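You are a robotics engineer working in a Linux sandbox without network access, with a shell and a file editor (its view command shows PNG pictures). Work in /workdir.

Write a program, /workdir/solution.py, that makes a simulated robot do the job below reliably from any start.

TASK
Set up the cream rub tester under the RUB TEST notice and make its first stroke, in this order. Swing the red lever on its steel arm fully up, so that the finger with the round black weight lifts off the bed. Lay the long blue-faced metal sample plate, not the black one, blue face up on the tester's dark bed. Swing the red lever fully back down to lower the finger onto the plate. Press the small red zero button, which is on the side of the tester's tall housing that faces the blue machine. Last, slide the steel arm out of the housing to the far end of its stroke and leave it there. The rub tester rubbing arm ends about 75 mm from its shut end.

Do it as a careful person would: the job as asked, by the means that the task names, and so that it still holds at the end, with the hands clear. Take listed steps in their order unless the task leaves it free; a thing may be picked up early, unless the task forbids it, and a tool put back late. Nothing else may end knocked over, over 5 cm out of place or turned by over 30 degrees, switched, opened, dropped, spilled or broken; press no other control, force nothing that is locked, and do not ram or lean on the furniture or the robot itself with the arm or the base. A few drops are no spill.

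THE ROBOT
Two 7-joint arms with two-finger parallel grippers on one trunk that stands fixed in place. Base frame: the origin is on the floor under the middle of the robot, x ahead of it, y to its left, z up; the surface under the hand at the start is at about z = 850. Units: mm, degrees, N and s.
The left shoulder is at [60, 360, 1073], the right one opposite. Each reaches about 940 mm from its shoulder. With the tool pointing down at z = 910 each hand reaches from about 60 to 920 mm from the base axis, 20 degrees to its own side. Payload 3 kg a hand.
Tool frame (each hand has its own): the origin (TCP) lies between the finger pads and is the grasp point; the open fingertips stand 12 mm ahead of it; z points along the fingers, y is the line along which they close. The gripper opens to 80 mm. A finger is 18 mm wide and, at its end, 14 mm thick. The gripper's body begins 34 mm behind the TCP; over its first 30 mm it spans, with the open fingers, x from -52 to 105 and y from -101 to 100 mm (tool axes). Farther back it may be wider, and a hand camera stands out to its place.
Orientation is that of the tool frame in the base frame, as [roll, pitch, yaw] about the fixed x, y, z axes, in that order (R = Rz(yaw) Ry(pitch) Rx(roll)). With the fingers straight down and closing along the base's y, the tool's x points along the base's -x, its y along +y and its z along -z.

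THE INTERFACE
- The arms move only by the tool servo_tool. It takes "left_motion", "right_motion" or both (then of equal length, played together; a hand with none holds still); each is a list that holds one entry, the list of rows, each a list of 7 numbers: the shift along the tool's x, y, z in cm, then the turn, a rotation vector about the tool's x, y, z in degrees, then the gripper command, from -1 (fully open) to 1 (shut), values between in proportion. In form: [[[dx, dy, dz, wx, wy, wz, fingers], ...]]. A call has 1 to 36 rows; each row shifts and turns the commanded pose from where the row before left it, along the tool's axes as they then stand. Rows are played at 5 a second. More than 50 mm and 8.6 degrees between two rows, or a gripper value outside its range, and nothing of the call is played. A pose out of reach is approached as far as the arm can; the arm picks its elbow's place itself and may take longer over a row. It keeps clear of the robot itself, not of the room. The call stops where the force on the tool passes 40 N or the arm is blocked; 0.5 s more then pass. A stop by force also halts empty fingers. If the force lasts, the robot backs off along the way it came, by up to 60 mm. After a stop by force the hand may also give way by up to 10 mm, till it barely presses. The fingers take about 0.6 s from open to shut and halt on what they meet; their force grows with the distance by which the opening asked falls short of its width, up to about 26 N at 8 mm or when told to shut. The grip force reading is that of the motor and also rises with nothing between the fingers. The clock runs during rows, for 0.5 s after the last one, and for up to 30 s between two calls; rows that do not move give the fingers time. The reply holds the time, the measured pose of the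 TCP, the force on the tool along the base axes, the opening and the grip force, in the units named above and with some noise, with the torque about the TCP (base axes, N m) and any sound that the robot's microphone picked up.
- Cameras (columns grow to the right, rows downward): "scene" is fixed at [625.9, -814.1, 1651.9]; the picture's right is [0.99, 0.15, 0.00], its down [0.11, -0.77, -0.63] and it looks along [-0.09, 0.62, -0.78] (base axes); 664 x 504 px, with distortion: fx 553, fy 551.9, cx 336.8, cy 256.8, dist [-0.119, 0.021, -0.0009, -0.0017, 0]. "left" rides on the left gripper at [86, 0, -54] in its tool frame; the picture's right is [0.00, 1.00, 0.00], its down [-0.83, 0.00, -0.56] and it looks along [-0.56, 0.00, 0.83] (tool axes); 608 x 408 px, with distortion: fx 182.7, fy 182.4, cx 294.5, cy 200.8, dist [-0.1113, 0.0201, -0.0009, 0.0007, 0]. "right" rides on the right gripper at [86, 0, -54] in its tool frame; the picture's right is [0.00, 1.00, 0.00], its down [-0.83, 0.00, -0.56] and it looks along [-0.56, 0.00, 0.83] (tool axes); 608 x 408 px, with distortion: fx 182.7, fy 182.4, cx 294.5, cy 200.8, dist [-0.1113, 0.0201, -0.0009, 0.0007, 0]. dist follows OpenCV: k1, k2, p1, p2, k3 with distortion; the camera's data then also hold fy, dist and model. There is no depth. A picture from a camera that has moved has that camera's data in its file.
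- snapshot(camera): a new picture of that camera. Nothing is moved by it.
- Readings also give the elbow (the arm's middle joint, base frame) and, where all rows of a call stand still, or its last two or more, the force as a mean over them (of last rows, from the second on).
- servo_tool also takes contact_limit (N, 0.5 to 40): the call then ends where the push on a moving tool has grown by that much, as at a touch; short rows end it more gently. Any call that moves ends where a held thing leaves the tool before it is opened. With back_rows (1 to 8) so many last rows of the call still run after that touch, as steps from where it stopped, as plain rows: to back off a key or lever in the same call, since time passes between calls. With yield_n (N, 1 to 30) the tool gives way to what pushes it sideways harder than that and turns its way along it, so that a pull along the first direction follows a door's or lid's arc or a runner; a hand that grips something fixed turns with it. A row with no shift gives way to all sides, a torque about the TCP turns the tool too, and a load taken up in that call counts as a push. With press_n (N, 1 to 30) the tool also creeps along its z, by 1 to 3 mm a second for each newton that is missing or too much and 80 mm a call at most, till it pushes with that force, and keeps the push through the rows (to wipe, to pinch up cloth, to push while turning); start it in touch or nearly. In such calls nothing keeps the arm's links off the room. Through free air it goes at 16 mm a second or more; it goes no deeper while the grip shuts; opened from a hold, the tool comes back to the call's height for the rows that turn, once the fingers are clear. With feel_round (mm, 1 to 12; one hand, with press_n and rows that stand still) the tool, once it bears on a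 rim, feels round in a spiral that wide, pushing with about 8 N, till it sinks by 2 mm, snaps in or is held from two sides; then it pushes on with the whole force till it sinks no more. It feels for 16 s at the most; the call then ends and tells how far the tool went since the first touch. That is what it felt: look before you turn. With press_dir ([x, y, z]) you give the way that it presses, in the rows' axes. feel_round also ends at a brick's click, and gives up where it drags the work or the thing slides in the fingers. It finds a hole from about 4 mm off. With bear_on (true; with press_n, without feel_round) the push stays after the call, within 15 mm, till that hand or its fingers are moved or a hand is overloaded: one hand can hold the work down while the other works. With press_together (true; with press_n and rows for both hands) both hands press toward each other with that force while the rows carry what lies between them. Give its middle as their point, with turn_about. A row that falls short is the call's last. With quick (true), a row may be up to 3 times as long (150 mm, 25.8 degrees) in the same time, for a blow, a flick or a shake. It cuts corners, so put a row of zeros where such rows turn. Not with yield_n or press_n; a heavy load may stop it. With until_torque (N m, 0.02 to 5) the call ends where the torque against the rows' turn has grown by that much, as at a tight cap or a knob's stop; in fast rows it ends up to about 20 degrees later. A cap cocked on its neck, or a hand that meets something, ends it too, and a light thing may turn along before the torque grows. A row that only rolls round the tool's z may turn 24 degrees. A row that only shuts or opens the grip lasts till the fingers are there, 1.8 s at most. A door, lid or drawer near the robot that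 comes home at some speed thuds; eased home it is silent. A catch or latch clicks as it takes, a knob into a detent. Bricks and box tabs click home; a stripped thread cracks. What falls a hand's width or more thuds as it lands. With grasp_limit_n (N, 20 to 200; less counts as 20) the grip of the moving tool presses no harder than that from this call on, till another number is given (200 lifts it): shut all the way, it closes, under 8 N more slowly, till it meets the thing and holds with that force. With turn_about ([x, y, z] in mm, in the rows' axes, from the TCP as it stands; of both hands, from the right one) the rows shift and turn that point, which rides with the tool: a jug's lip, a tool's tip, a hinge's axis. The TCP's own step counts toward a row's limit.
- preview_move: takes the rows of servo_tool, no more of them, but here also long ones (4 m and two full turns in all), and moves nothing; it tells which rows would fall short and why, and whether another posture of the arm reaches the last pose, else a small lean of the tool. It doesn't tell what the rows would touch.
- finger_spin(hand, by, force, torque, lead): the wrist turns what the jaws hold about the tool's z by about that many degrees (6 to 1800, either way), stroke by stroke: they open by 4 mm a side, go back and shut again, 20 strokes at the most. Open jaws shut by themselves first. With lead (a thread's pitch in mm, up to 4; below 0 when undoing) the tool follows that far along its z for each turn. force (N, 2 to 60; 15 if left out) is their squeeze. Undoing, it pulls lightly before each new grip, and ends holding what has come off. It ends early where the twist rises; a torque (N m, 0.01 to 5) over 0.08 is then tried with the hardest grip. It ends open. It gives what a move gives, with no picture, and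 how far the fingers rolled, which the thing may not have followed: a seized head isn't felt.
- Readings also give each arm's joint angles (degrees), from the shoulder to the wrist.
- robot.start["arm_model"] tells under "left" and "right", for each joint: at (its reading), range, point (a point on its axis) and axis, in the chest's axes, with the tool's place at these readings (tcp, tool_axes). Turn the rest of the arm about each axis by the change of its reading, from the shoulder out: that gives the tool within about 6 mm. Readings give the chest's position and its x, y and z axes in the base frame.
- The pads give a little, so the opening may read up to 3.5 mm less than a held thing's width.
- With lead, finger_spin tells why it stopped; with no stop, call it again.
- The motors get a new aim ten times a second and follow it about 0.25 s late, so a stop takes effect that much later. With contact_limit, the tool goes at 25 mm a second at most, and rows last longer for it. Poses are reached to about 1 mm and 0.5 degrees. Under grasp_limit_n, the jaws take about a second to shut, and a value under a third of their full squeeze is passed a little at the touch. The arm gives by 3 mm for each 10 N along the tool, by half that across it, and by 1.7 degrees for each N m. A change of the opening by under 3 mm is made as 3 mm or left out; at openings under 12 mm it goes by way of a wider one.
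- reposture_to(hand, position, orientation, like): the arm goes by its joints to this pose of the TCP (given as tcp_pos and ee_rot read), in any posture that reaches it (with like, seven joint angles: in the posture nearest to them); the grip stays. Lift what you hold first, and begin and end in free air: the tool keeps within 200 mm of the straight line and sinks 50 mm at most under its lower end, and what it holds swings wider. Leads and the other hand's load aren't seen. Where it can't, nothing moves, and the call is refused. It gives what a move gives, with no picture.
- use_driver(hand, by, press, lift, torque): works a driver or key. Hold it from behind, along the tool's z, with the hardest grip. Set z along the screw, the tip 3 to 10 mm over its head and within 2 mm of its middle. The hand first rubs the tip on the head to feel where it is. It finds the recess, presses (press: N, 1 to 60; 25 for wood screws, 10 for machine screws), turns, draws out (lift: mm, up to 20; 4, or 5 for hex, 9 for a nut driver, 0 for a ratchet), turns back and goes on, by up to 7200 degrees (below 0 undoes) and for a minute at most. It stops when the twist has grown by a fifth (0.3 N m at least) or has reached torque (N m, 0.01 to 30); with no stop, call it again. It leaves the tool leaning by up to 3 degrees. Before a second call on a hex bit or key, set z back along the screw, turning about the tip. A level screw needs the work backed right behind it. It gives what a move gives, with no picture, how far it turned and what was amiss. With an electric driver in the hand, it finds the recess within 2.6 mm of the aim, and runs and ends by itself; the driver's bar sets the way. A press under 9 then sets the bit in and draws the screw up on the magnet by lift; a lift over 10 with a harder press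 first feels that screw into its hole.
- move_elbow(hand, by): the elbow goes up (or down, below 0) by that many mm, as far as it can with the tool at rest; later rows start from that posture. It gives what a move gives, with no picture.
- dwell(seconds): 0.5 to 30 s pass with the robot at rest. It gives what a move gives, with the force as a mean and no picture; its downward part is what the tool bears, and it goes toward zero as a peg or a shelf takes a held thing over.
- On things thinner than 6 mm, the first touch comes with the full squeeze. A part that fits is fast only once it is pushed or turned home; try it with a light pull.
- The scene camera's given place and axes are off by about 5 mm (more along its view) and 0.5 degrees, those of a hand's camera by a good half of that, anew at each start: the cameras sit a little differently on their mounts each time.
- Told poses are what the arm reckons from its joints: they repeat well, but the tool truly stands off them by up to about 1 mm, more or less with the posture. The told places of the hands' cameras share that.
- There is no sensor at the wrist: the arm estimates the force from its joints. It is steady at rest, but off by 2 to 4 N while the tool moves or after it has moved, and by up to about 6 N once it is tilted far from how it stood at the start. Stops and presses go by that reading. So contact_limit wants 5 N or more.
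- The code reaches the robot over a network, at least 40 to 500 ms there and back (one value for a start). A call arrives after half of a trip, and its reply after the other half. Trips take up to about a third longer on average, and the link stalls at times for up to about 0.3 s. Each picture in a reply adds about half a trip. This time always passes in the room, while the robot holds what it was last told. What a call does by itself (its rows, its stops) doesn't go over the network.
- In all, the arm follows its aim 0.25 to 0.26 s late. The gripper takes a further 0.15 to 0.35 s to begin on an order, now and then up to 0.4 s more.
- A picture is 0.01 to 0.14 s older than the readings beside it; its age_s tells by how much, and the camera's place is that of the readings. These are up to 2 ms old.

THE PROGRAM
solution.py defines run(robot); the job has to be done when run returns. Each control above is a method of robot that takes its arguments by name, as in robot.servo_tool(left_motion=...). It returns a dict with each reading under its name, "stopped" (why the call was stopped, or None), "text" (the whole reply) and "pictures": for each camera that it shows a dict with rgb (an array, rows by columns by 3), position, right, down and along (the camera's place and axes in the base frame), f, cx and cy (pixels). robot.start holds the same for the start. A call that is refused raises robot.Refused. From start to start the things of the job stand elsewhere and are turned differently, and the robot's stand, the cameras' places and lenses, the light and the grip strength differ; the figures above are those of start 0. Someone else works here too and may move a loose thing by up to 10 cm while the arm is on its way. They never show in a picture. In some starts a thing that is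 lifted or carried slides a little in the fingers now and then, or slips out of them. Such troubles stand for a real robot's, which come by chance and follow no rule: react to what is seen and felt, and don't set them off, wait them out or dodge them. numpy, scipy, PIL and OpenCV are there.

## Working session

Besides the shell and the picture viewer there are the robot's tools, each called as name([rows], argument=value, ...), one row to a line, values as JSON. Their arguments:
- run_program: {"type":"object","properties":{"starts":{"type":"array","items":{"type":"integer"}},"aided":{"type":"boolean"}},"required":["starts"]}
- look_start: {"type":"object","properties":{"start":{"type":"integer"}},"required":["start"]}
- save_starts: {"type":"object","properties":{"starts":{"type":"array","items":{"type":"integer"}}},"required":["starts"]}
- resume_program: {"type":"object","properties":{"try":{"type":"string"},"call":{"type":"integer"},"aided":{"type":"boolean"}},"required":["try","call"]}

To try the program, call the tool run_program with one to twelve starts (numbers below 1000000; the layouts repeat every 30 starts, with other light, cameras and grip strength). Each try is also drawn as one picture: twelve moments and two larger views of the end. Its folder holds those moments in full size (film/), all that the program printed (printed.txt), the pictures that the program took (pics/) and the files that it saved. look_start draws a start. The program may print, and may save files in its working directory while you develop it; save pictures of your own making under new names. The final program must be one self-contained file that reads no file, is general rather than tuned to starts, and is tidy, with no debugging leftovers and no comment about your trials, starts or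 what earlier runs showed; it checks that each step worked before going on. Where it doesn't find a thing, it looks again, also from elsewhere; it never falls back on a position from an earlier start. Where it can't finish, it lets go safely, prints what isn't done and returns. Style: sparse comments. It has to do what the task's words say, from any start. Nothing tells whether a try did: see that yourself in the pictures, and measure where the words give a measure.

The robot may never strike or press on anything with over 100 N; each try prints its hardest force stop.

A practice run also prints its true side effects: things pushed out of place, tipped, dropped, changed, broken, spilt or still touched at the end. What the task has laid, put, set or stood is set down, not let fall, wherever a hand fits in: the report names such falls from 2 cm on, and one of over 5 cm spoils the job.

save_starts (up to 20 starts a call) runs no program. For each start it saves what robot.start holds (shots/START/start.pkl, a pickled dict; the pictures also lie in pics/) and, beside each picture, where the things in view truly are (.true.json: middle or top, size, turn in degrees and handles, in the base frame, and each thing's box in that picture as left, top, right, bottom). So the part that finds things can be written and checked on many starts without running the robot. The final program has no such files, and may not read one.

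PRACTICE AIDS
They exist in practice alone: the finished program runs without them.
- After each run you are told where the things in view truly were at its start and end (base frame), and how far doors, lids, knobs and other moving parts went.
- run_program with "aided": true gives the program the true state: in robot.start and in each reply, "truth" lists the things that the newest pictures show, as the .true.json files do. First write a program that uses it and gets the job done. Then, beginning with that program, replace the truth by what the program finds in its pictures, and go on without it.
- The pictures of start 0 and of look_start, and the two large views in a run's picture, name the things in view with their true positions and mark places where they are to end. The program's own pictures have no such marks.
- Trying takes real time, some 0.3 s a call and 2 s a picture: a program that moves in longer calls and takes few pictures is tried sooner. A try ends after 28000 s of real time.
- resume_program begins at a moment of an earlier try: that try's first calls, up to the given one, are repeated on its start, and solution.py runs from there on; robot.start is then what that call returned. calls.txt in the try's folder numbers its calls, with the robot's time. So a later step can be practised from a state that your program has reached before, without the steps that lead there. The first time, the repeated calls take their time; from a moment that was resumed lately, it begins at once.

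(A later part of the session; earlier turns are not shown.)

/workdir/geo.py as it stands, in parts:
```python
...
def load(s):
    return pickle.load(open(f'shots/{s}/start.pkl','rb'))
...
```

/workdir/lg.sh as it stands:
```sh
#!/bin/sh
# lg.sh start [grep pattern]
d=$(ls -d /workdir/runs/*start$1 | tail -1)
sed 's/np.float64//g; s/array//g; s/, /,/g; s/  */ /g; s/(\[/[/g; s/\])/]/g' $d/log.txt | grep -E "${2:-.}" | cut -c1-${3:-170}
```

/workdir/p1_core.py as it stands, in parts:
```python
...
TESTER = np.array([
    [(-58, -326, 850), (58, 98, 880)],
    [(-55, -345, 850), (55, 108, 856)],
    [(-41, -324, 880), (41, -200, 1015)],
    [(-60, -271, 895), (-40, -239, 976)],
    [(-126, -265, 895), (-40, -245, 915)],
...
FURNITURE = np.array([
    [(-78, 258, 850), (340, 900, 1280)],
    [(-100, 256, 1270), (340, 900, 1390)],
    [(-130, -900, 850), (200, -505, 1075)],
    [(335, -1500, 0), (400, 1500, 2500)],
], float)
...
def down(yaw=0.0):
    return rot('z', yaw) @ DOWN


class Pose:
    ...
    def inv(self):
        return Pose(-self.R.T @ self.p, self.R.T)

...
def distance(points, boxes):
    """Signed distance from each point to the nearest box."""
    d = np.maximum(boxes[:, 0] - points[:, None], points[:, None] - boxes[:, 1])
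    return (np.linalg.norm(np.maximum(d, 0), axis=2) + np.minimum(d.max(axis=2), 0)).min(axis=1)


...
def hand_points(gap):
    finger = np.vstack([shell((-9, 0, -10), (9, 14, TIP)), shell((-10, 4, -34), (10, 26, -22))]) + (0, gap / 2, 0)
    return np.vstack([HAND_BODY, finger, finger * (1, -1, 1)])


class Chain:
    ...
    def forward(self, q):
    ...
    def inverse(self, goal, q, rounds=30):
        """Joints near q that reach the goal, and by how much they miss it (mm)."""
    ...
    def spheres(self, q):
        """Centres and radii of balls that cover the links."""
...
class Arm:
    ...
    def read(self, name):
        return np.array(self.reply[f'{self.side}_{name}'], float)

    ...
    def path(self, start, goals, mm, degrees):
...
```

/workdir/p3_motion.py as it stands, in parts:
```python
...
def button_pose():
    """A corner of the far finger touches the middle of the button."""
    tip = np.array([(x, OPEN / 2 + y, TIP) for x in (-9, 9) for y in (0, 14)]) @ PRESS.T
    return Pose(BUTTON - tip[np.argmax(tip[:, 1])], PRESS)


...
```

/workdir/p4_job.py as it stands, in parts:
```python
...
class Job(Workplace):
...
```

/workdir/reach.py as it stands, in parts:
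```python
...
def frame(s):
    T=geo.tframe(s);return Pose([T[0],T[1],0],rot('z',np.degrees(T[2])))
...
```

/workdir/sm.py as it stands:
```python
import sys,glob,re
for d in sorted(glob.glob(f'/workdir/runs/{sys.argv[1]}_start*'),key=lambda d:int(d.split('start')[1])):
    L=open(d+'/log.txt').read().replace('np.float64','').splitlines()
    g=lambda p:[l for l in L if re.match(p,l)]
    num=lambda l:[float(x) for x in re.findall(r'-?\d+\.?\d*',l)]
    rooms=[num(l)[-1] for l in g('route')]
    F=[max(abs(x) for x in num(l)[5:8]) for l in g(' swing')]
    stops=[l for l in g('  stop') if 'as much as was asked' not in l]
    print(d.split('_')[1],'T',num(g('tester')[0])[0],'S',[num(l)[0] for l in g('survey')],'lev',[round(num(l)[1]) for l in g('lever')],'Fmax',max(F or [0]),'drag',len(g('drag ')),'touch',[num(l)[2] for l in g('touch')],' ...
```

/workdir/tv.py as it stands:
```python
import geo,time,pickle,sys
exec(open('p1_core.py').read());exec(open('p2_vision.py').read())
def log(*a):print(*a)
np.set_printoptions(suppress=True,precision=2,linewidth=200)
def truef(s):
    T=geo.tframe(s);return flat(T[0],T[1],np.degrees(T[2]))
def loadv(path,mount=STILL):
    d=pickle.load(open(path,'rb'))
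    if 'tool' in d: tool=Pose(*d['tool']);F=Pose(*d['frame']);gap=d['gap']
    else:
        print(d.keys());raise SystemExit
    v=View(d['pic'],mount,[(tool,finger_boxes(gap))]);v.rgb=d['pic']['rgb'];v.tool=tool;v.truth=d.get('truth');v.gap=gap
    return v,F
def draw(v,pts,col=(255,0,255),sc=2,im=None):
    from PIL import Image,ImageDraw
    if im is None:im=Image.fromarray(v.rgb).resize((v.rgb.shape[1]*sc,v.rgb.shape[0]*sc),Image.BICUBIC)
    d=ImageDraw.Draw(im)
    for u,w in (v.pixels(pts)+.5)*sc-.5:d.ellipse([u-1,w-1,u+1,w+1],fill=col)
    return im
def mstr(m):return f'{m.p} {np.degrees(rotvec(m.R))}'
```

run_program(starts=[35,39,44,49,52,57])

```text
start 35: the program ran to its end; ended at 151 s after 98 calls; force stops 0; side effects: none; picture: runs/014_start35/film.png
truly, at the start (base frame, mm): rub tester lift lever middle [627.0, -538.0, 936.0], turned to -0.0 degrees (shut 0.0, open 50.0); rub sample plate middle [460.0, -97.0, 853.0], turned -94.0 degrees; rub tester bed top [645.0, -410.0, 880.0], turned -90.0 degrees; rub tester zero button middle [645.0, -728.0, 970.0], slid to -0.0 (shut 0.0, open 4.0); rub tester rubbing arm middle [645.0, -585.0, 935.0], slid to 0.0 (shut 0.0, open 85.0); shade card middle [445.0, 90.0, 852.0], turned -90.0 degrees; rub tester crank middle [570.0, -665.0, 923.0], turned to 0.0 degrees (shut 0.0, open 360.0); shade card middle [445.0, 230.0, 852.0], turned -90.0 degrees; rub tester weighted finger middle [645.0, -470.0, 966.0], slid to -0.0 (shut 0.0, open 20.0); rub sample plate middle [425.0, -681.0, 853.0], turned -90.0 degrees
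truly, at the end (base frame, mm): rub tester lift lever middle [627.0, -539.0, 936.0], turned to -0.0 degrees (shut 0.0, open 50.0); rub sample plate middle [645.0, -410.0, 883.0], turned -90.0 degrees; rub tester bed top [645.0, -410.0, 880.0], turned -90.0 degrees; rub tester zero button middle [645.0, -728.0, 970.0], slid to -0.0 (shut 0.0, open 4.0); rub tester rubbing arm middle [645.0, -585.0, 935.0], slid to -0.0 (shut 0.0, open 85.0); rub tester weighted finger middle [645.0, -470.0, 972.0], slid to 6.5 (shut 0.0, open 20.0); rub tester crank middle [570.0, -665.0, 923.0], turned to 0.0 degrees (shut 0.0, open 360.0); rub sample plate middle [425.0, -681.0, 853.0], turned -90.0 degrees; foam sample middle [455.0, 590.0, 858.0], turned -90.0 degrees; foam sample middle [455.0, 700.0, 856.0], turned -90.0 degrees; thickness gauge lift lever middle [665.0, 681.0, 1000.0], turned to -0.0 degrees (shut 0.0, open 45.0)
truly, parts that move: rub tester lift lever turns from 0 (shut) to 50 (open) degrees: -0 at the start, -0 to 50 on the way, -0 at the end; rub tester zero button slides from 0 (shut) to 4 (open) mm: -0 at the start, -0 to -0 on the way, -0 at the end; rub tester rubbing arm slides from 0 (shut) to 85 (open) mm: 0 at the start, 0 to 3.5 on the way, -0 at the end; rub tester crank turns from 0 (shut) to 360 (open) degrees: 0 at the start, 0 to 0 on the way, 0 at the end; rub tester weighted finger slides from 0 (shut) to 20 (open) mm: -0 at the start, -0 to 20 on the way, 6.5 at the end; thickness gauge lift lever turns from 0 (shut) to 45 (open) degrees: -0 at the start, -0 to -0 on the way, -0 at the end; hinge cycler power switch turns from 0 (shut) to 90 (open) degrees: 0 at the start, 0 to 0 on the way, 0 at the end
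Stopped: neither arm reaches the zero button. Not done: press the zero button; slide the steel arm out

start 39: the program ran to its end; ended at 202 s after 110 calls; force stops 0; side effects: none; picture: runs/014_start39/film.png
truly, at the start (base frame, mm): rub tester lift lever middle [727.0, -238.0, 936.0], turned to -0.0 degrees (shut 0.0, open 50.0); rub sample plate middle [636.0, 90.0, 853.0], turned -50.0 degrees; rub tester bed top [745.0, -110.0, 880.0], turned -90.0 degrees; rub tester rubbing arm middle [745.0, -285.0, 935.0], slid to 0.0 (shut 0.0, open 85.0); rub tester crank middle [670.0, -365.0, 923.0], turned to 0.0 degrees (shut 0.0, open 360.0); rub sample plate middle [525.0, -390.0, 853.0], turned -90.0 degrees; rub tester weighted finger middle [745.0, -170.0, 966.0], slid to -0.0 (shut 0.0, open 20.0)
truly, at the end (base frame, mm): rub tester lift lever middle [727.0, -163.0, 936.0], turned to -0.0 degrees (shut 0.0, open 50.0); rub sample plate middle [744.0, -109.0, 883.0], turned -90.0 degrees; rub tester bed top [745.0, -110.0, 880.0], turned -90.0 degrees; rub tester rubbing arm middle [745.0, -209.0, 935.0], slid to 75.9 (shut 0.0, open 85.0); rub sample plate middle [525.0, -390.0, 853.0], turned -90.0 degrees; shade card middle [545.0, 530.0, 852.0], turned -90.0 degrees; rub tester crank middle [670.0, -365.0, 923.0], turned to 0.0 degrees (shut 0.0, open 360.0); shade card middle [545.0, 390.0, 852.0], turned -90.0 degrees
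truly, parts that move: rub tester lift lever turns from 0 (shut) to 50 (open) degrees: -0 at the start, -0 to 50 on the way, -0 at the end; rub tester rubbing arm slides from 0 (shut) to 85 (open) mm: 0 at the start, 0 to 75.9 on the way, 75.9 at the end; rub tester crank turns from 0 (shut) to 360 (open) degrees: 0 at the start, 0 to 0 on the way, 0 at the end; rub tester weighted finger slides from 0 (shut) to 20 (open) mm: -0 at the start, -0 to 20 on the way, 6.6 at the end; hinge cycler power switch turns from 0 (shut) to 90 (open) degrees: 0 at the start, 0 to 0 on the way, 0 at the end; hinge cycler flex button slides from 0 (shut) to 4 (open) mm: -0 at the start, -0 to -0 on the way, -0 at the end; hinge cycler guard turns from 0 (shut) to 85 (open) degrees: -0 at the start, -0 to -0 on the way, -0 at the end; hinge cycler swing arm turns from 0 (shut) to 60 (open) degrees: -0 at the start, -0 to -0 on the way, -0 at the end
Done.

start 44: the program ran to its end; ended at 186 s after 105 calls; force stops 0; side effects: none; picture: runs/014_start44/film.png
truly, at the start (base frame, mm): rub tester lift lever middle [727.0, -238.0, 936.0], turned to -0.0 degrees (shut 0.0, open 50.0); rub sample plate middle [573.0, 269.0, 853.0], turned 9.0 degrees; rub tester bed top [745.0, -110.0, 880.0], turned -90.0 degrees; rub tester rubbing arm middle [745.0, -285.0, 935.0], slid to 0.0 (shut 0.0, open 85.0); rub tester crank middle [670.0, -365.0, 923.0], turned to 0.0 degrees (shut 0.0, open 360.0); shade booth read button middle [637.0, 410.0, 1335.0], slid to -0.0 (shut 0.0, open 4.0); hinge cycler power switch middle [653.0, -680.0, 905.0], turned to 0.0 degrees (shut 0.0, open 90.0); rub sample plate middle [525.0, -191.0, 853.0], turned -90.0 degrees
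truly, at the end (base frame, mm): rub tester lift lever middle [727.0, -161.0, 936.0], turned to 0.0 degrees (shut 0.0, open 50.0); rub sample plate middle [744.0, -110.0, 883.0], turned -90.0 degrees; rub tester bed top [745.0, -110.0, 880.0], turned -90.0 degrees; rub tester rubbing arm middle [745.0, -207.0, 935.0], slid to 78.0 (shut 0.0, open 85.0); shade booth light selector middle [634.0, 530.0, 1325.0], turned to 0.0 degrees (shut 0.0, open 120.0); shade booth read button middle [637.0, 410.0, 1335.0], slid to -0.0 (shut 0.0, open 4.0); rub tester crank middle [670.0, -365.0, 923.0], turned to 0.0 degrees (shut 0.0, open 360.0); shade card middle [545.0, 530.0, 852.0], turned -90.0 degrees; rub sample plate middle [525.0, -191.0, 853.0], turned -90.0 degrees; shade card middle [545.0, 390.0, 852.0], turned -90.0 degrees
truly, parts that move: rub tester lift lever turns from 0 (shut) to 50 (open) degrees: -0 at the start, -0 to 50 on the way, 0 at the end; rub tester rubbing arm slides from 0 (shut) to 85 (open) mm: 0 at the start, 0 to 78 on the way, 78 at the end; rub tester crank turns from 0 (shut) to 360 (open) degrees: 0 at the start, 0 to 0 on the way, 0 at the end; shade booth read button slides from 0 (shut) to 4 (open) mm: -0 at the start, -0 to -0 on the way, -0 at the end; hinge cycler power switch turns from 0 (shut) to 90 (open) degrees: 0 at the start, 0 to 0 on the way, 0 at the end; shade booth light selector turns from 0 (shut) to 120 (open) degrees: 0 at the start, 0 to 0 on the way, 0 at the end; rub tester weighted finger slides from 0 (shut) to 20 (open) mm: -0 at the start, -0 to 20 on the way, 6.6 at the end; hinge cycler flex button slides from 0 (shut) to 4 (open) mm: -0 at the start, -0 to -0 on the way, -0 at the end
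Done.

start 49: the program ran to its end; ended at 96 s after 59 calls; force stops 0; side effects: none; picture: runs/014_start49/film.png
truly, at the start (base frame, mm): rub tester lift lever middle [627.0, -238.0, 936.0], turned to -0.0 degrees (shut 0.0, open 50.0); rub sample plate middle [441.0, 223.0, 853.0], turned 96.0 degrees; rub tester bed top [645.0, -110.0, 880.0], turned -90.0 degrees; rub tester zero button middle [645.0, -428.0, 970.0], slid to -0.0 (shut 0.0, open 4.0); rub tester rubbing arm middle [645.0, -285.0, 935.0], slid to 0.0 (shut 0.0, open 85.0); rub tester crank middle [570.0, -365.0, 923.0], turned to 0.0 degrees (shut 0.0, open 360.0); rub tester weighted finger middle [645.0, -170.0, 966.0], slid to -0.0 (shut 0.0, open 20.0); rub sample plate middle [425.0, -205.0, 853.0], turned -90.0 degrees; hinge cycler power switch middle [553.0, -680.0, 905.0], turned to 0.0 degrees (shut 0.0, open 90.0)
truly, at the end (base frame, mm): rub tester lift lever middle [627.0, -228.0, 959.0], turned to 49.8 degrees (shut 0.0, open 50.0); rub sample plate middle [514.0, 243.0, 853.0], turned 96.0 degrees; rub tester bed top [645.0, -110.0, 880.0], turned -90.0 degrees; rub tester zero button middle [645.0, -428.0, 970.0], slid to -0.0 (shut 0.0, open 4.0); rub tester rubbing arm middle [645.0, -285.0, 935.0], slid to -0.0 (shut 0.0, open 85.0); rub tester weighted finger middle [645.0, -170.0, 985.0], slid to 19.9 (shut 0.0, open 20.0); rub sample plate middle [425.0, -205.0, 853.0], turned -90.0 degrees; rub tester crank middle [570.0, -365.0, 923.0], turned to 0.0 degrees (shut 0.0, open 360.0); shade card middle [445.0, 530.0, 852.0], turned -90.0 degrees; shade card middle [445.0, 390.0, 852.0], turned -90.0 degrees
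truly, parts that move: rub tester lift lever turns from 0 (shut) to 50 (open) degrees: -0 at the start, -0 to 50 on the way, 49.8 at the end; rub tester zero button slides from 0 (shut) to 4 (open) mm: -0 at the start, -0 to -0 on the way, -0 at the end; rub tester rubbing arm slides from 0 (shut) to 85 (open) mm: 0 at the start, 0 to 2.3 on the way, -0 at the end; rub tester crank turns from 0 (shut) to 360 (open) degrees: 0 at the start, 0 to 0 on the way, 0 at the end; rub tester weighted finger slides from 0 (shut) to 20 (open) mm: -0 at the start, -0 to 20 on the way, 19.9 at the end; hinge cycler power switch turns from 0 (shut) to 90 (open) degrees: 0 at the start, 0 to 0 on the way, 0 at the end
Stopped: no hand gets at the blue plate. Not done: lay the blue plate on the bed; swing the lever down; press the zero button; slide the steel arm out

start 52: the program ran to its end; ended at 219 s after 125 calls; force stops 0; side effects: none; picture: runs/014_start52/film.png
truly, at the start (base frame, mm): rub tester lift lever middle [677.0, -288.0, 936.0], turned to -0.0 degrees (shut 0.0, open 50.0); rub sample plate middle [647.0, 23.0, 853.0], turned -164.0 degrees; rub tester bed top [695.0, -160.0, 880.0], turned -90.0 degrees; rub tester zero button middle [695.0, -478.0, 970.0], slid to -0.0 (shut 0.0, open 4.0); rub tester rubbing arm middle [695.0, -335.0, 935.0], slid to 0.0 (shut 0.0, open 85.0); rub sample plate middle [475.0, -445.0, 853.0], turned -90.0 degrees; rub tester crank middle [620.0, -415.0, 923.0], turned to 0.0 degrees (shut 0.0, open 360.0); rub tester weighted finger middle [695.0, -220.0, 966.0], slid to -0.0 (shut 0.0, open 20.0)
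truly, at the end (base frame, mm): rub tester lift lever middle [677.0, -212.0, 936.0], turned to 0.0 degrees (shut 0.0, open 50.0); rub sample plate middle [696.0, -161.0, 883.0], turned 90.0 degrees; rub tester bed top [695.0, -160.0, 880.0], turned -90.0 degrees; rub tester zero button middle [695.0, -478.0, 970.0], slid to -0.0 (shut 0.0, open 4.0); rub tester rubbing arm middle [695.0, -258.0, 935.0], slid to 77.0 (shut 0.0, open 85.0); shade booth read button middle [587.0, 360.0, 1335.0], slid to -0.0 (shut 0.0, open 4.0); rub sample plate middle [475.0, -445.0, 853.0], turned -90.0 degrees; rub tester crank middle [620.0, -415.0, 923.0], turned to 0.0 degrees (shut 0.0, open 360.0); shade card middle [495.0, 480.0, 852.0], turned -90.0 degrees; shade card middle [495.0, 340.0, 852.0], turned -90.0 degrees
truly, parts that move: rub tester lift lever turns from 0 (shut) to 50 (open) degrees: -0 at the start, -0 to 50 on the way, 0 at the end; rub tester zero button slides from 0 (shut) to 4 (open) mm: -0 at the start, -0 to 4 on the way, -0 at the end; rub tester rubbing arm slides from 0 (shut) to 85 (open) mm: 0 at the start, 0 to 77 on the way, 77 at the end; rub tester crank turns from 0 (shut) to 360 (open) degrees: 0 at the start, 0 to 0 on the way, 0 at the end; rub tester weighted finger slides from 0 (shut) to 20 (open) mm: -0 at the start, -0 to 20 on the way, 6.6 at the end; hinge cycler power switch turns from 0 (shut) to 90 (open) degrees: 0 at the start, 0 to 0 on the way, 0 at the end; hinge cycler flex button slides from 0 (shut) to 4 (open) mm: -0 at the start, -0 to -0 on the way, -0 at the end; hinge cycler guard turns from 0 (shut) to 85 (open) degrees: -0 at the start, -0 to -0 on the way, -0 at the end
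Done.

start 57: the program ran to its end; ended at 262 s after 131 calls; force stops 0; side effects: none; picture: runs/014_start57/film.png
truly, at the start (base frame, mm): rub tester lift lever middle [727.0, -338.0, 936.0], turned to -0.0 degrees (shut 0.0, open 50.0); rub sample plate middle [512.0, 119.0, 853.0], turned 95.0 degrees; rub tester bed top [745.0, -210.0, 880.0], turned -90.0 degrees; rub tester zero button middle [745.0, -528.0, 970.0], slid to -0.0 (shut 0.0, open 4.0); rub tester rubbing arm middle [745.0, -385.0, 935.0], slid to 0.0 (shut 0.0, open 85.0); rub tester crank middle [670.0, -465.0, 923.0], turned to 0.0 degrees (shut 0.0, open 360.0); rub sample plate middle [525.0, -292.0, 853.0], turned -90.0 degrees; rub tester weighted finger middle [745.0, -270.0, 966.0], slid to -0.0 (shut 0.0, open 20.0)
truly, at the end (base frame, mm): rub tester lift lever middle [727.0, -261.0, 936.0], turned to 0.0 degrees (shut 0.0, open 50.0); rub sample plate middle [744.0, -209.0, 883.0], turned 90.0 degrees; rub tester bed top [745.0, -210.0, 880.0], turned -90.0 degrees; rub tester zero button middle [745.0, -528.0, 970.0], slid to -0.0 (shut 0.0, open 4.0); rub tester rubbing arm middle [745.0, -307.0, 935.0], slid to 77.8 (shut 0.0, open 85.0); rub sample plate middle [521.0, -292.0, 853.0], turned -90.0 degrees; rub tester crank middle [670.0, -465.0, 923.0], turned to 0.0 degrees (shut 0.0, open 360.0); shade card middle [545.0, 430.0, 852.0], turned -90.0 degrees
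truly, parts that move: rub tester lift lever turns from 0 (shut) to 50 (open) degrees: -0 at the start, -0 to 50 on the way, 0 at the end; rub tester zero button slides from 0 (shut) to 4 (open) mm: -0 at the start, -0 to 4 on the way, -0 at the end; rub tester rubbing arm slides from 0 (shut) to 85 (open) mm: 0 at the start, 0 to 77.8 on the way, 77.8 at the end; rub tester crank turns from 0 (shut) to 360 (open) degrees: 0 at the start, 0 to 0 on the way, 0 at the end; rub tester weighted finger slides from 0 (shut) to 20 (open) mm: -0 at the start, -0 to 20 on the way, 6.6 at the end; hinge cycler power switch turns from 0 (shut) to 90 (open) degrees: 0 at the start, 0 to 0 on the way, 0 at the end; hinge cycler flex button slides from 0 (shut) to 4 (open) mm: -0 at the start, -0 to -0 on the way, -0 at the end; hinge cycler guard turns from 0 (shut) to 85 (open) degrees: -0 at the start, -0 to -0 on the way, -0 at the end
Done.
```

```bash
cd /workdir
python3 sm.py 014; ./lg.sh 49 '^[^r ]|^ level' | sed -n '/== lay/,$p'; echo; ./lg.sh 57 '^[^r ]|^ level|room -?[0-9]$' | sed -n '/== lay/,/lever down/p' | grep -v '^look\|^settle'
```

```text
start35 T 2.31 S [1.0] lev [-1, 25, 51, 50, 0] Fmax 35.4 drag 2 touch [0.3, 0.3] loads 3 gone 0 put [[0.1, -0.6, 888.2]] room 13.0 press 0 soft 0 hard 0 looks 17
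start39 T 2.38 S [0.97] lev [0, 30, 52, 50, 0, 0, 0] Fmax 31.2 drag 1 touch [0.1, 0.3] loads 3 gone 0 put [[-0.2, 0.4, 887.4]] room 10.0 press 3 soft 0 hard 0 looks 18
start44 T 2.33 S [0.97] lev [0, 34, 51, 50, 0, 0, 0] Fmax 25.4 drag 0 touch [0.1] loads 3 gone 0 put [[-0.6, -1.4, 887.0]] room 10.0 press 3 soft 0 hard 0 looks 17
start49 T 2.79 S [1.0] lev [0, 32, 50] Fmax 25.1 drag 0 touch [7.3] loads 0 gone 0 put [] room 14.0 press 0 soft 0 hard 0 looks 11
start52 T 2.61 S [0.97] lev [0, 32, 50, 50, 0, 0, 0] Fmax 30.8 drag 1 touch [0.2, 0.7, 0.2] loads 4 gone 0 put [[-0.2, -0.9, 886.9]] room 10.0 press 3 soft 1 hard 1 looks 21
start57 T 2.21 S [1.0] lev [0, 31, 51, 50, 0, 0, 0] Fmax 28.0 drag 1 touch [0.1, 0.3, 0.3] loads 5 gone 1 put [[-0.6, 0.2, 886.4]] room 10.0 press 3 soft 1 hard 1 looks 23
== lay the blue plate on the bed 68.3 5.3
look 7 68 [ -50.8 -109.3 1075. ] []
plate 0.96 1.0 [-214.4 346.9 857. ] 96.4 tilt 0.9
 level 1.0 [-214.4 346.3 857.1] 96.1
grasp right [-210.4 308.5 862. ] -84
look 8 74 [-210.7 307.8 964.3] []
plate 0.95 1.0 [-207. 331.8 856.9] 95.5 tilt 0.3
 level 1.0 [-207. 331.6 857.3] 95.5
grasp right [-203.4 293.8 862. ] -85
look 9 76 [-203.6 293.8 964.1] []
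plate 0.94 1.0 [-207. 332.5 855.5] 95.5 tilt 0.6
 level 1.0 [-207. 331.7 856.9] 95.5
touch [-0.5 -0.4 7.3] [-0.7 -0. -0.3]
settle 1.8 0.3 [ 7. 13. 20. 104. -5. 64. 119.] None
look 10 91 [ -29.9 9.5 1060.7] []
look 11 91 [ -29.9 9.5 1060.7] []
plate 0.95 1.0 [-141.4 367.8 857.6] 97.1 tilt 1.2
 level 1.0 [-141.2 368.4 857.1] 96.6

== lay the blue plate on the bed 79.7 5.2
plate 0.93 1.0 [-244.5 343.5 856.4] 95.4 tilt 0.6
 level 1.0 [-244.1 342.9 857. ] 95.6
grasp right [-247.8 380.7 862. ] 96
plate 0.95 1.0 [-232.7 329.6 857.5] 95.1 tilt 0.6
 level 1.0 [-232.7 329.6 857.5] 95.1
grasp right [-236. 367.5 862. ] 95
plate 0.94 1.0 [-232.4 328.8 855.8] 95.1 tilt 0.4
 level 1.0 [-232.5 329.4 856.8] 95.1
touch [ 0.6 -0. 0.1] [-2.1 -1.1 1.9]
load 1.0 [-37.7 0.5 5.8] [ 0.9 -0.5 -0.1] 54.6
load 1.0 [-37.8 0.5 5.8] [ 1. -0.5 -0.1] 54.6
load gone 0.0
plate 0.94 1.0 [-120.7 -0.3 856.6] 90.3 tilt 0.9
 level 1.0 [-120.4 -0.2 857.5] 90.0
drag right [-120.4 -0.2 869. ] 180
plate 0.94 1.0 [-120.7 -0.2 857.7] 90.4 tilt 1.0
 level 1.0 [-120.4 0.3 857.2] 90.1
touch [-0.7 0.8 0.3] [-1.8 0.1 0.6]
dragged [-165.7 109.2 869.2] [ 0.3 -3.3 7.8]
plate 0.96 1.0 [-161. 107.7 857.3] 83.8 tilt 0.3
 level 1.0 [-161. 107.6 857.3] 83.9
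grasp right [-156.9 145.4 862. ] 84
plate 0.95 1.0 [-160.8 107.2 856.7] 83.8 tilt 0.4
 level 1.0 [-160.8 107.5 857.2] 83.8
touch [-0.2 0.4 0.3] [-1.8 -0.6 1.8]
load 1.0 [-39.1 0.7 6.3] [ 0. -0.1 -0.4] 54.2
load 1.0 [-39.2 0.6 6.5] [-0.1 -0.2 -0.4] 54.6
load 1.0 [-39.4 0.6 6.3] [-0.4 -0.2 -0.3] 54.6
put [ -0.6 0.2 886.4] [-1.2 -0.8 1.3]
plate 0.92 1.0 [ -1. -0.2 883.8] 90.2 tilt 0.4
 level 1.0 [ -1.4 0.4 887. ] 90.2
== swing the lever down 180.3 5.2
```

```bash
cd /workdir && cat > t9.py <<'E'
from tv import *
exec(open('p3_motion.py').read());exec(open('p4_job.py').read())
def log(*a):pass
class R:pass
def mk(s):
    r=R();r.start=geo.load(s);j=Job(r);j.frame=truef(s);j.main=j.arms[0];return j
def info(j,arm,g,gap=72):
    q=arm.joints
    for pose in arm.path(arm.pose,[j.frame@g],150,40):q,miss=arm.chain.inverse(pose,q)
    pts=arm.chain.forward(q)[1];c,r=arm.chain.spheres(q);B=np.vstack([FURNITURE,TESTER])
    return f'miss {miss:.0f} reach {np.linalg.norm(pts[5]-pts[0]):.0f} links {(distance(j.frame.inv()(c),B)-r).min():.0f} hand {distance(g(hand_points(gap)),B).min():.0f} q {q.round()}'
if __name__=='__main__':
    j=mk(5)
    for g in (button_pose(),button_pose()+(-30,-45,60)):print(info(j,j.arms[0],g))
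    j=mk(19)
    for arm in j.arms:
        for yaw in (-30,0,30,180):print(arm.side,yaw,info(j,arm,Pose((-131,353,869),down(yaw)),0))
E
python3 t9.py; ./lg.sh 35 'settle|route' | tail -4
```

```text
miss 0 reach 553 links 56 hand -3 q [-30.  29. -17. 107.  78.  64.  -1.]
miss 0 reach 567 links 35 hand 10 q [-32.  26. -22. 103.  73.  71.   4.]
right -30 miss 0 reach 669 links -28 hand -34 q [ 33.  56.  31.  70. -29.  62.  96.]
right 0 miss 0 reach 669 links -28 hand -11 q [ 33.  56.  31.  70. -29.  62.  66.]
right 30 miss 0 reach 669 links -27 hand -34 q [ 33.  55.  30.  70. -28.  62.  36.]
right 180 miss 0 reach 668 links -22 hand -61 q [  38.   53.   23.   70.  -21.   60. -117.]
left -30 miss 0 reach 381 links 5 hand -34 q [ 15.   8.  -1. 144.   0.  28. -16.]
left 0 miss 0 reach 381 links 5 hand -11 q [ 17.   8.  -2. 144.   1.  28.  14.]
left 30 miss 0 reach 381 links 5 hand -34 q [ 18.   8.  -3. 144.   1.  28.  44.]
left 180 miss 0 reach 381 links 5 hand -61 q [   9.    8.    5.  144.   -2.   28. -164.]
route right [ -50. -110. 1075.] 1 room 49
route right [ -68. -118. 1050.] 1 room 37
settle 1.6 0.3 [-118. -34. 93. 122. 39. 62. 45.] None
route right [ -50. -110. 1075.] 1 room 44
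```

```bash
cd /workdir && ls && cat build.sh && cat p1_core.py
```

```text
__pycache__
btn.py
build.sh
cal.py
clr.py
col.py
crop.py
dev.py
e1.py
e2.py
e3.py
e4.py
geo.py
handview.py
lg.sh
lib0.py
mont.py
old_p3_staged.py
old_p4_staged.py
p1_core.py
p2_vision.py
p3_motion.py
p3a.py
p4_job.py
pics
reach.py
runs
shots
sm.py
solution.py
start0
t1.py
t2.py
t3.py
t4.py
t5.py
t6.py
t7.py
t8.py
t9.py
tab.py
tv.py
#!/bin/sh
cd /workdir
if [ "$1" = final ]; then cat p1_core.py p2_vision.py p3_motion.py p4_job.py | grep -v '^ *log(' > solution.py
else cat p1_core.py p2_vision.py p3_motion.py p4_job.py dev.py > solution.py; fi
python3 -m py_compile solution.py && wc -l solution.py
"""Set up the rub tester and make its first stroke.

Equipment sizes are in the tester's frame (mm): origin on the floor under the middle of the bed,
x from the operator's side to the wall, y from the housing to the bed's free end, z up.
"""
from itertools import product

import cv2
import numpy as np
from scipy.ndimage import gaussian_filter1d, map_coordinates
from scipy.optimize import least_squares
from scipy.spatial.transform import Rotation

BENCH, BED, BENCH_EDGE = 850.0, 880.0, -265.0
PIVOT = np.array([-18.0, -98.0, 936.0])
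LEVER_UP = 50.0
BUTTON = np.array([0.0, -322.0, 970.0])
STROKE = 78.0
PLATE = np.array([160.0, 55.0, 7.0])
TIP = 12.0
OPEN = 80.0
DOWN = np.diag([-1.0, 1.0, -1.0])
UP = np.array([0.0, 0.0, 1.0])

TESTER = np.array([
    [(-58, -326, 850), (58, 98, 880)],
    [(-55, -345, 850), (55, 108, 856)],
    [(-41, -324, 880), (41, -200, 1015)],
    [(-60, -271, 895), (-40, -239, 976)],
    [(-126, -265, 895), (-40, -245, 915)],
    [(-24, -200, 926), (10, -48, 944)],
    [(-24, -165, 926), (-12, -93, 990)],
    [(-26, -86, 946), (26, -34, 1006)],
], float)
FURNITURE = np.array([
    [(-78, 258, 850), (340, 900, 1280)],
    [(-100, 256, 1270), (340, 900, 1390)],
    [(-130, -900, 850), (200, -505, 1075)],
    [(335, -1500, 0), (400, 1500, 2500)],
], float)


class Unfinished(Exception):
    pass


def rot(axis, degrees):
    return Rotation.from_rotvec(np.radians(degrees) * np.eye(3)['xyz'.index(axis)]).as_matrix()


def rotvec(R):
    return Rotation.from_matrix(R).as_rotvec()


def wrap(angle, period=360.0):
    return (angle + period / 2) % period - period / 2


def down(yaw=0.0):
    return rot('z', yaw) @ DOWN


class Pose:
    def __init__(self, p, R):
        self.p, self.R = np.array(p, float), R

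    def __matmul__(self, other):
        return Pose(self.p + self.R @ other.p, self.R @ other.R)

    def __add__(self, shift):
        return Pose(self.p + shift, self.R)

    def __call__(self, points):
        return self.p + np.asarray(points, float) @ self.R.T

    def inv(self):
        return Pose(-self.R.T @ self.p, self.R.T)

    def at_height(self, z):
        return Pose([self.p[0], self.p[1], z], self.R)

    def back(self, mm):
        return self + self.R[:, 2] * -mm

    def apart(self, other):
        return np.linalg.norm(self.p - other.p), np.degrees(np.linalg.norm(rotvec(self.R.T @ other.R)))

    @property
    def yaw(self):
        return np.degrees(np.arctan2(self.R[1, 0], self.R[0, 0]))

    @property
    def tilt(self):
        return np.degrees(np.arccos(np.clip(self.R[2, 2], -1, 1)))


STILL = Pose(np.zeros(3), np.eye(3))


def shell(lo, hi, step=14.0):
    axes = [np.linspace(a, b, int(np.ceil((b - a) / step)) + 1) for a, b in zip(lo, hi)]
    points = np.array(np.meshgrid(*axes)).reshape(3, -1).T
    return points[np.any(np.isclose(points, lo) | np.isclose(points, hi), axis=1)]


def distance(points, boxes):
    """Signed distance from each point to the nearest box."""
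    d = np.maximum(boxes[:, 0] - points[:, None], points[:, None] - boxes[:, 1])
    return (np.linalg.norm(np.maximum(d, 0), axis=2) + np.minimum(d.max(axis=2), 0)).min(axis=1)


HAND_BODY = np.vstack([
    shell((-22, -101, -105), (22, 101, -34)),
    shell((-53, -18, -88), (-22, 18, -50)),
    shell((72, -16, -86), (114, 16, -44)),
    shell((-64, -64, -155), (45, 64, -105), 22.0),
])


def hand_points(gap):
    finger = np.vstack([shell((-9, 0, -10), (9, 14, TIP)), shell((-10, 4, -34), (10, 26, -22))]) + (0, gap / 2, 0)
    return np.vstack([HAND_BODY, finger, finger * (1, -1, 1)])


class Chain:
    """Kinematics of one arm in the base frame."""

    def __init__(self, start, side):
        model = start['arm_model'][side]
        chest = Pose(start['chest position'], np.array(start['chest axes']).T)
        self.zero = np.array(model['at'], float)
        self.low, self.high = np.array(model['range'], float).T
        self.points = chest(model['point'])
        self.axes = np.array(model['axis']) @ chest.R.T
        self.axes /= np.linalg.norm(self.axes, axis=1)[:, None]
        self.tool = chest @ Pose(model['tcp'], Rotation.from_matrix(np.array(model['tool_axes']).T).as_matrix())

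    def forward(self, q):
        turns = Rotation.from_rotvec(self.axes * np.radians(q - self.zero)[:, None]).as_matrix()
        moved, points, axes = Pose(np.zeros(3), np.eye(3)), [], []
        for point, axis, turn in zip(self.points, self.axes, turns):
            points.append(moved(point))
            axes.append(moved.R @ axis)
            moved = moved @ Pose(point - turn @ point, turn)
        return moved @ self.tool, np.array(points), np.array(axes)

    def inverse(self, goal, q, rounds=30):
        """Joints near q that reach the goal, and by how much they miss it (mm)."""
        q = np.array(q, float)
        for _ in range(rounds):
            tool, points, axes = self.forward(q)
            error = np.r_[goal.p - tool.p, 200 * rotvec(goal.R @ tool.R.T)]
            miss = np.linalg.norm(error)
            if miss < 0.5:
                break
            jacobian = np.vstack([np.cross(axes, tool.p - points).T, 200 * axes.T])
            for _ in range(2):
                step = np.degrees(jacobian.T @ np.linalg.solve(jacobian @ jacobian.T + 100 * np.eye(6), error))
                step *= min(1.0, 20 / (np.abs(step).max() + 1e-9))
                jacobian[:, (q + step < self.low) | (q + step > self.high)] = 0
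            q = np.clip(q + step, self.low, self.high)
        return q, miss

    def spheres(self, q):
        """Centres and radii of balls that cover the links."""
        tool, points, axes = self.forward(q)
        wrist = points[5]
        parts = [(np.linspace(points[3], wrist, 9), 62),
                 (np.linspace(wrist - 75 * axes[5], wrist + 75 * axes[5], 5), 54),
                 (tool(np.linspace((0, 0, -150), (0, 0, -255), 4)), 48)]
        return np.vstack([c for c, _ in parts]), np.concatenate([np.full(len(c), r) for c, r in parts])


class Arm:
    """Moves one arm; poses are in the base frame."""

    def __init__(self, robot, side):
        self.robot, self.side = robot, side
        self.sign = 1 if side == 'left' else -1
        self.chain = Chain(robot.start, side)
        self.reply = robot.start
        self.aim = self.pose
        self.opening = OPEN
        self.mount = STILL
        self.load = None

    def read(self, name):
        return np.array(self.reply[f'{self.side}_{name}'], float)

    @property
    def pose(self):
        return Pose(self.read('tcp_pos'), Rotation.from_euler('xyz', self.read('ee_rot'), degrees=True).as_matrix())

    @property
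    def joints(self):
        return self.read('joint angles')

    @property
    def gap(self):
        return float(self.read('finger_gap'))

    def swing_and_twist(self, pose):
        """Lean of the tool and its turn about the vertical, unwrapped to the range of the last joint."""
        z = pose.R[:, 2]
        axis = np.cross(-UP, z)
        swing = axis / max(np.linalg.norm(axis), 1e-9) * np.arccos(np.clip(-z[2], -1, 1))
        twist = Pose(pose.p, Rotation.from_rotvec(-swing).as_matrix() @ pose.R @ DOWN).yaw
        out = pose.p - self.chain.points[0]
        middle = np.degrees(np.arctan2(out[1], out[0])) - 45 * self.sign
        return swing, middle + wrap(twist - middle)

    def path(self, start, goals, mm, degrees):
        poses = []
        for goal in goals:
            (s0, t0), (s1, t1) = self.swing_and_twist(start), self.swing_and_twist(goal)
            if start.apart(goal)[1] < 15:
                t1 = t0 + wrap(t1 - t0)
            turn = np.degrees(np.linalg.norm(s1 - s0)) + abs(t1 - t0)
            count = int(max(1, np.ceil(start.apart(goal)[0] / mm), np.ceil(turn / degrees)))
            for f in np.arange(1, count + 1) / count:
                swing = Rotation.from_rotvec(s0 + f * (s1 - s0)).as_matrix()
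                poses.append(Pose(start.p + f * (goal.p - start.p), swing @ down(t0 + f * (t1 - t0))))
            start = goal
        return poses

    def play(self, poses, **options):
        """Runs through the poses, one a row; False if the robot stopped on the way."""
        for first in range(0, len(poses), 36):
            rows = []
            for pose in poses[first:first + 36]:
                step = self.aim.inv() @ pose
                rows.append([*(step.p / 10).tolist(), *np.degrees(rotvec(step.R)).tolist(), 1 - 2 * self.opening / OPEN])
                self.aim = pose
            self.reply = self.robot.servo_tool(**{self.side + '_motion': [rows]}, **options)
            if self.reply['stopped']:
                log('  stop', self.side, self.reply['stopped'][:90], self.pose.p - pose.p, self.read('force'))
                self.aim = self.pose
                return False
        return True

    def move(self, *goals, mm=30.0, degrees=7.0, **options):
        return self.play(self.path(self.aim, goals, mm, degrees), **options)

    def grip(self, opening):
        self.opening = float(opening)
        self.play([self.aim] * 4)

    def rest(self, seconds=0.5):
        self.reply = self.robot.dwell(seconds=seconds)
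```

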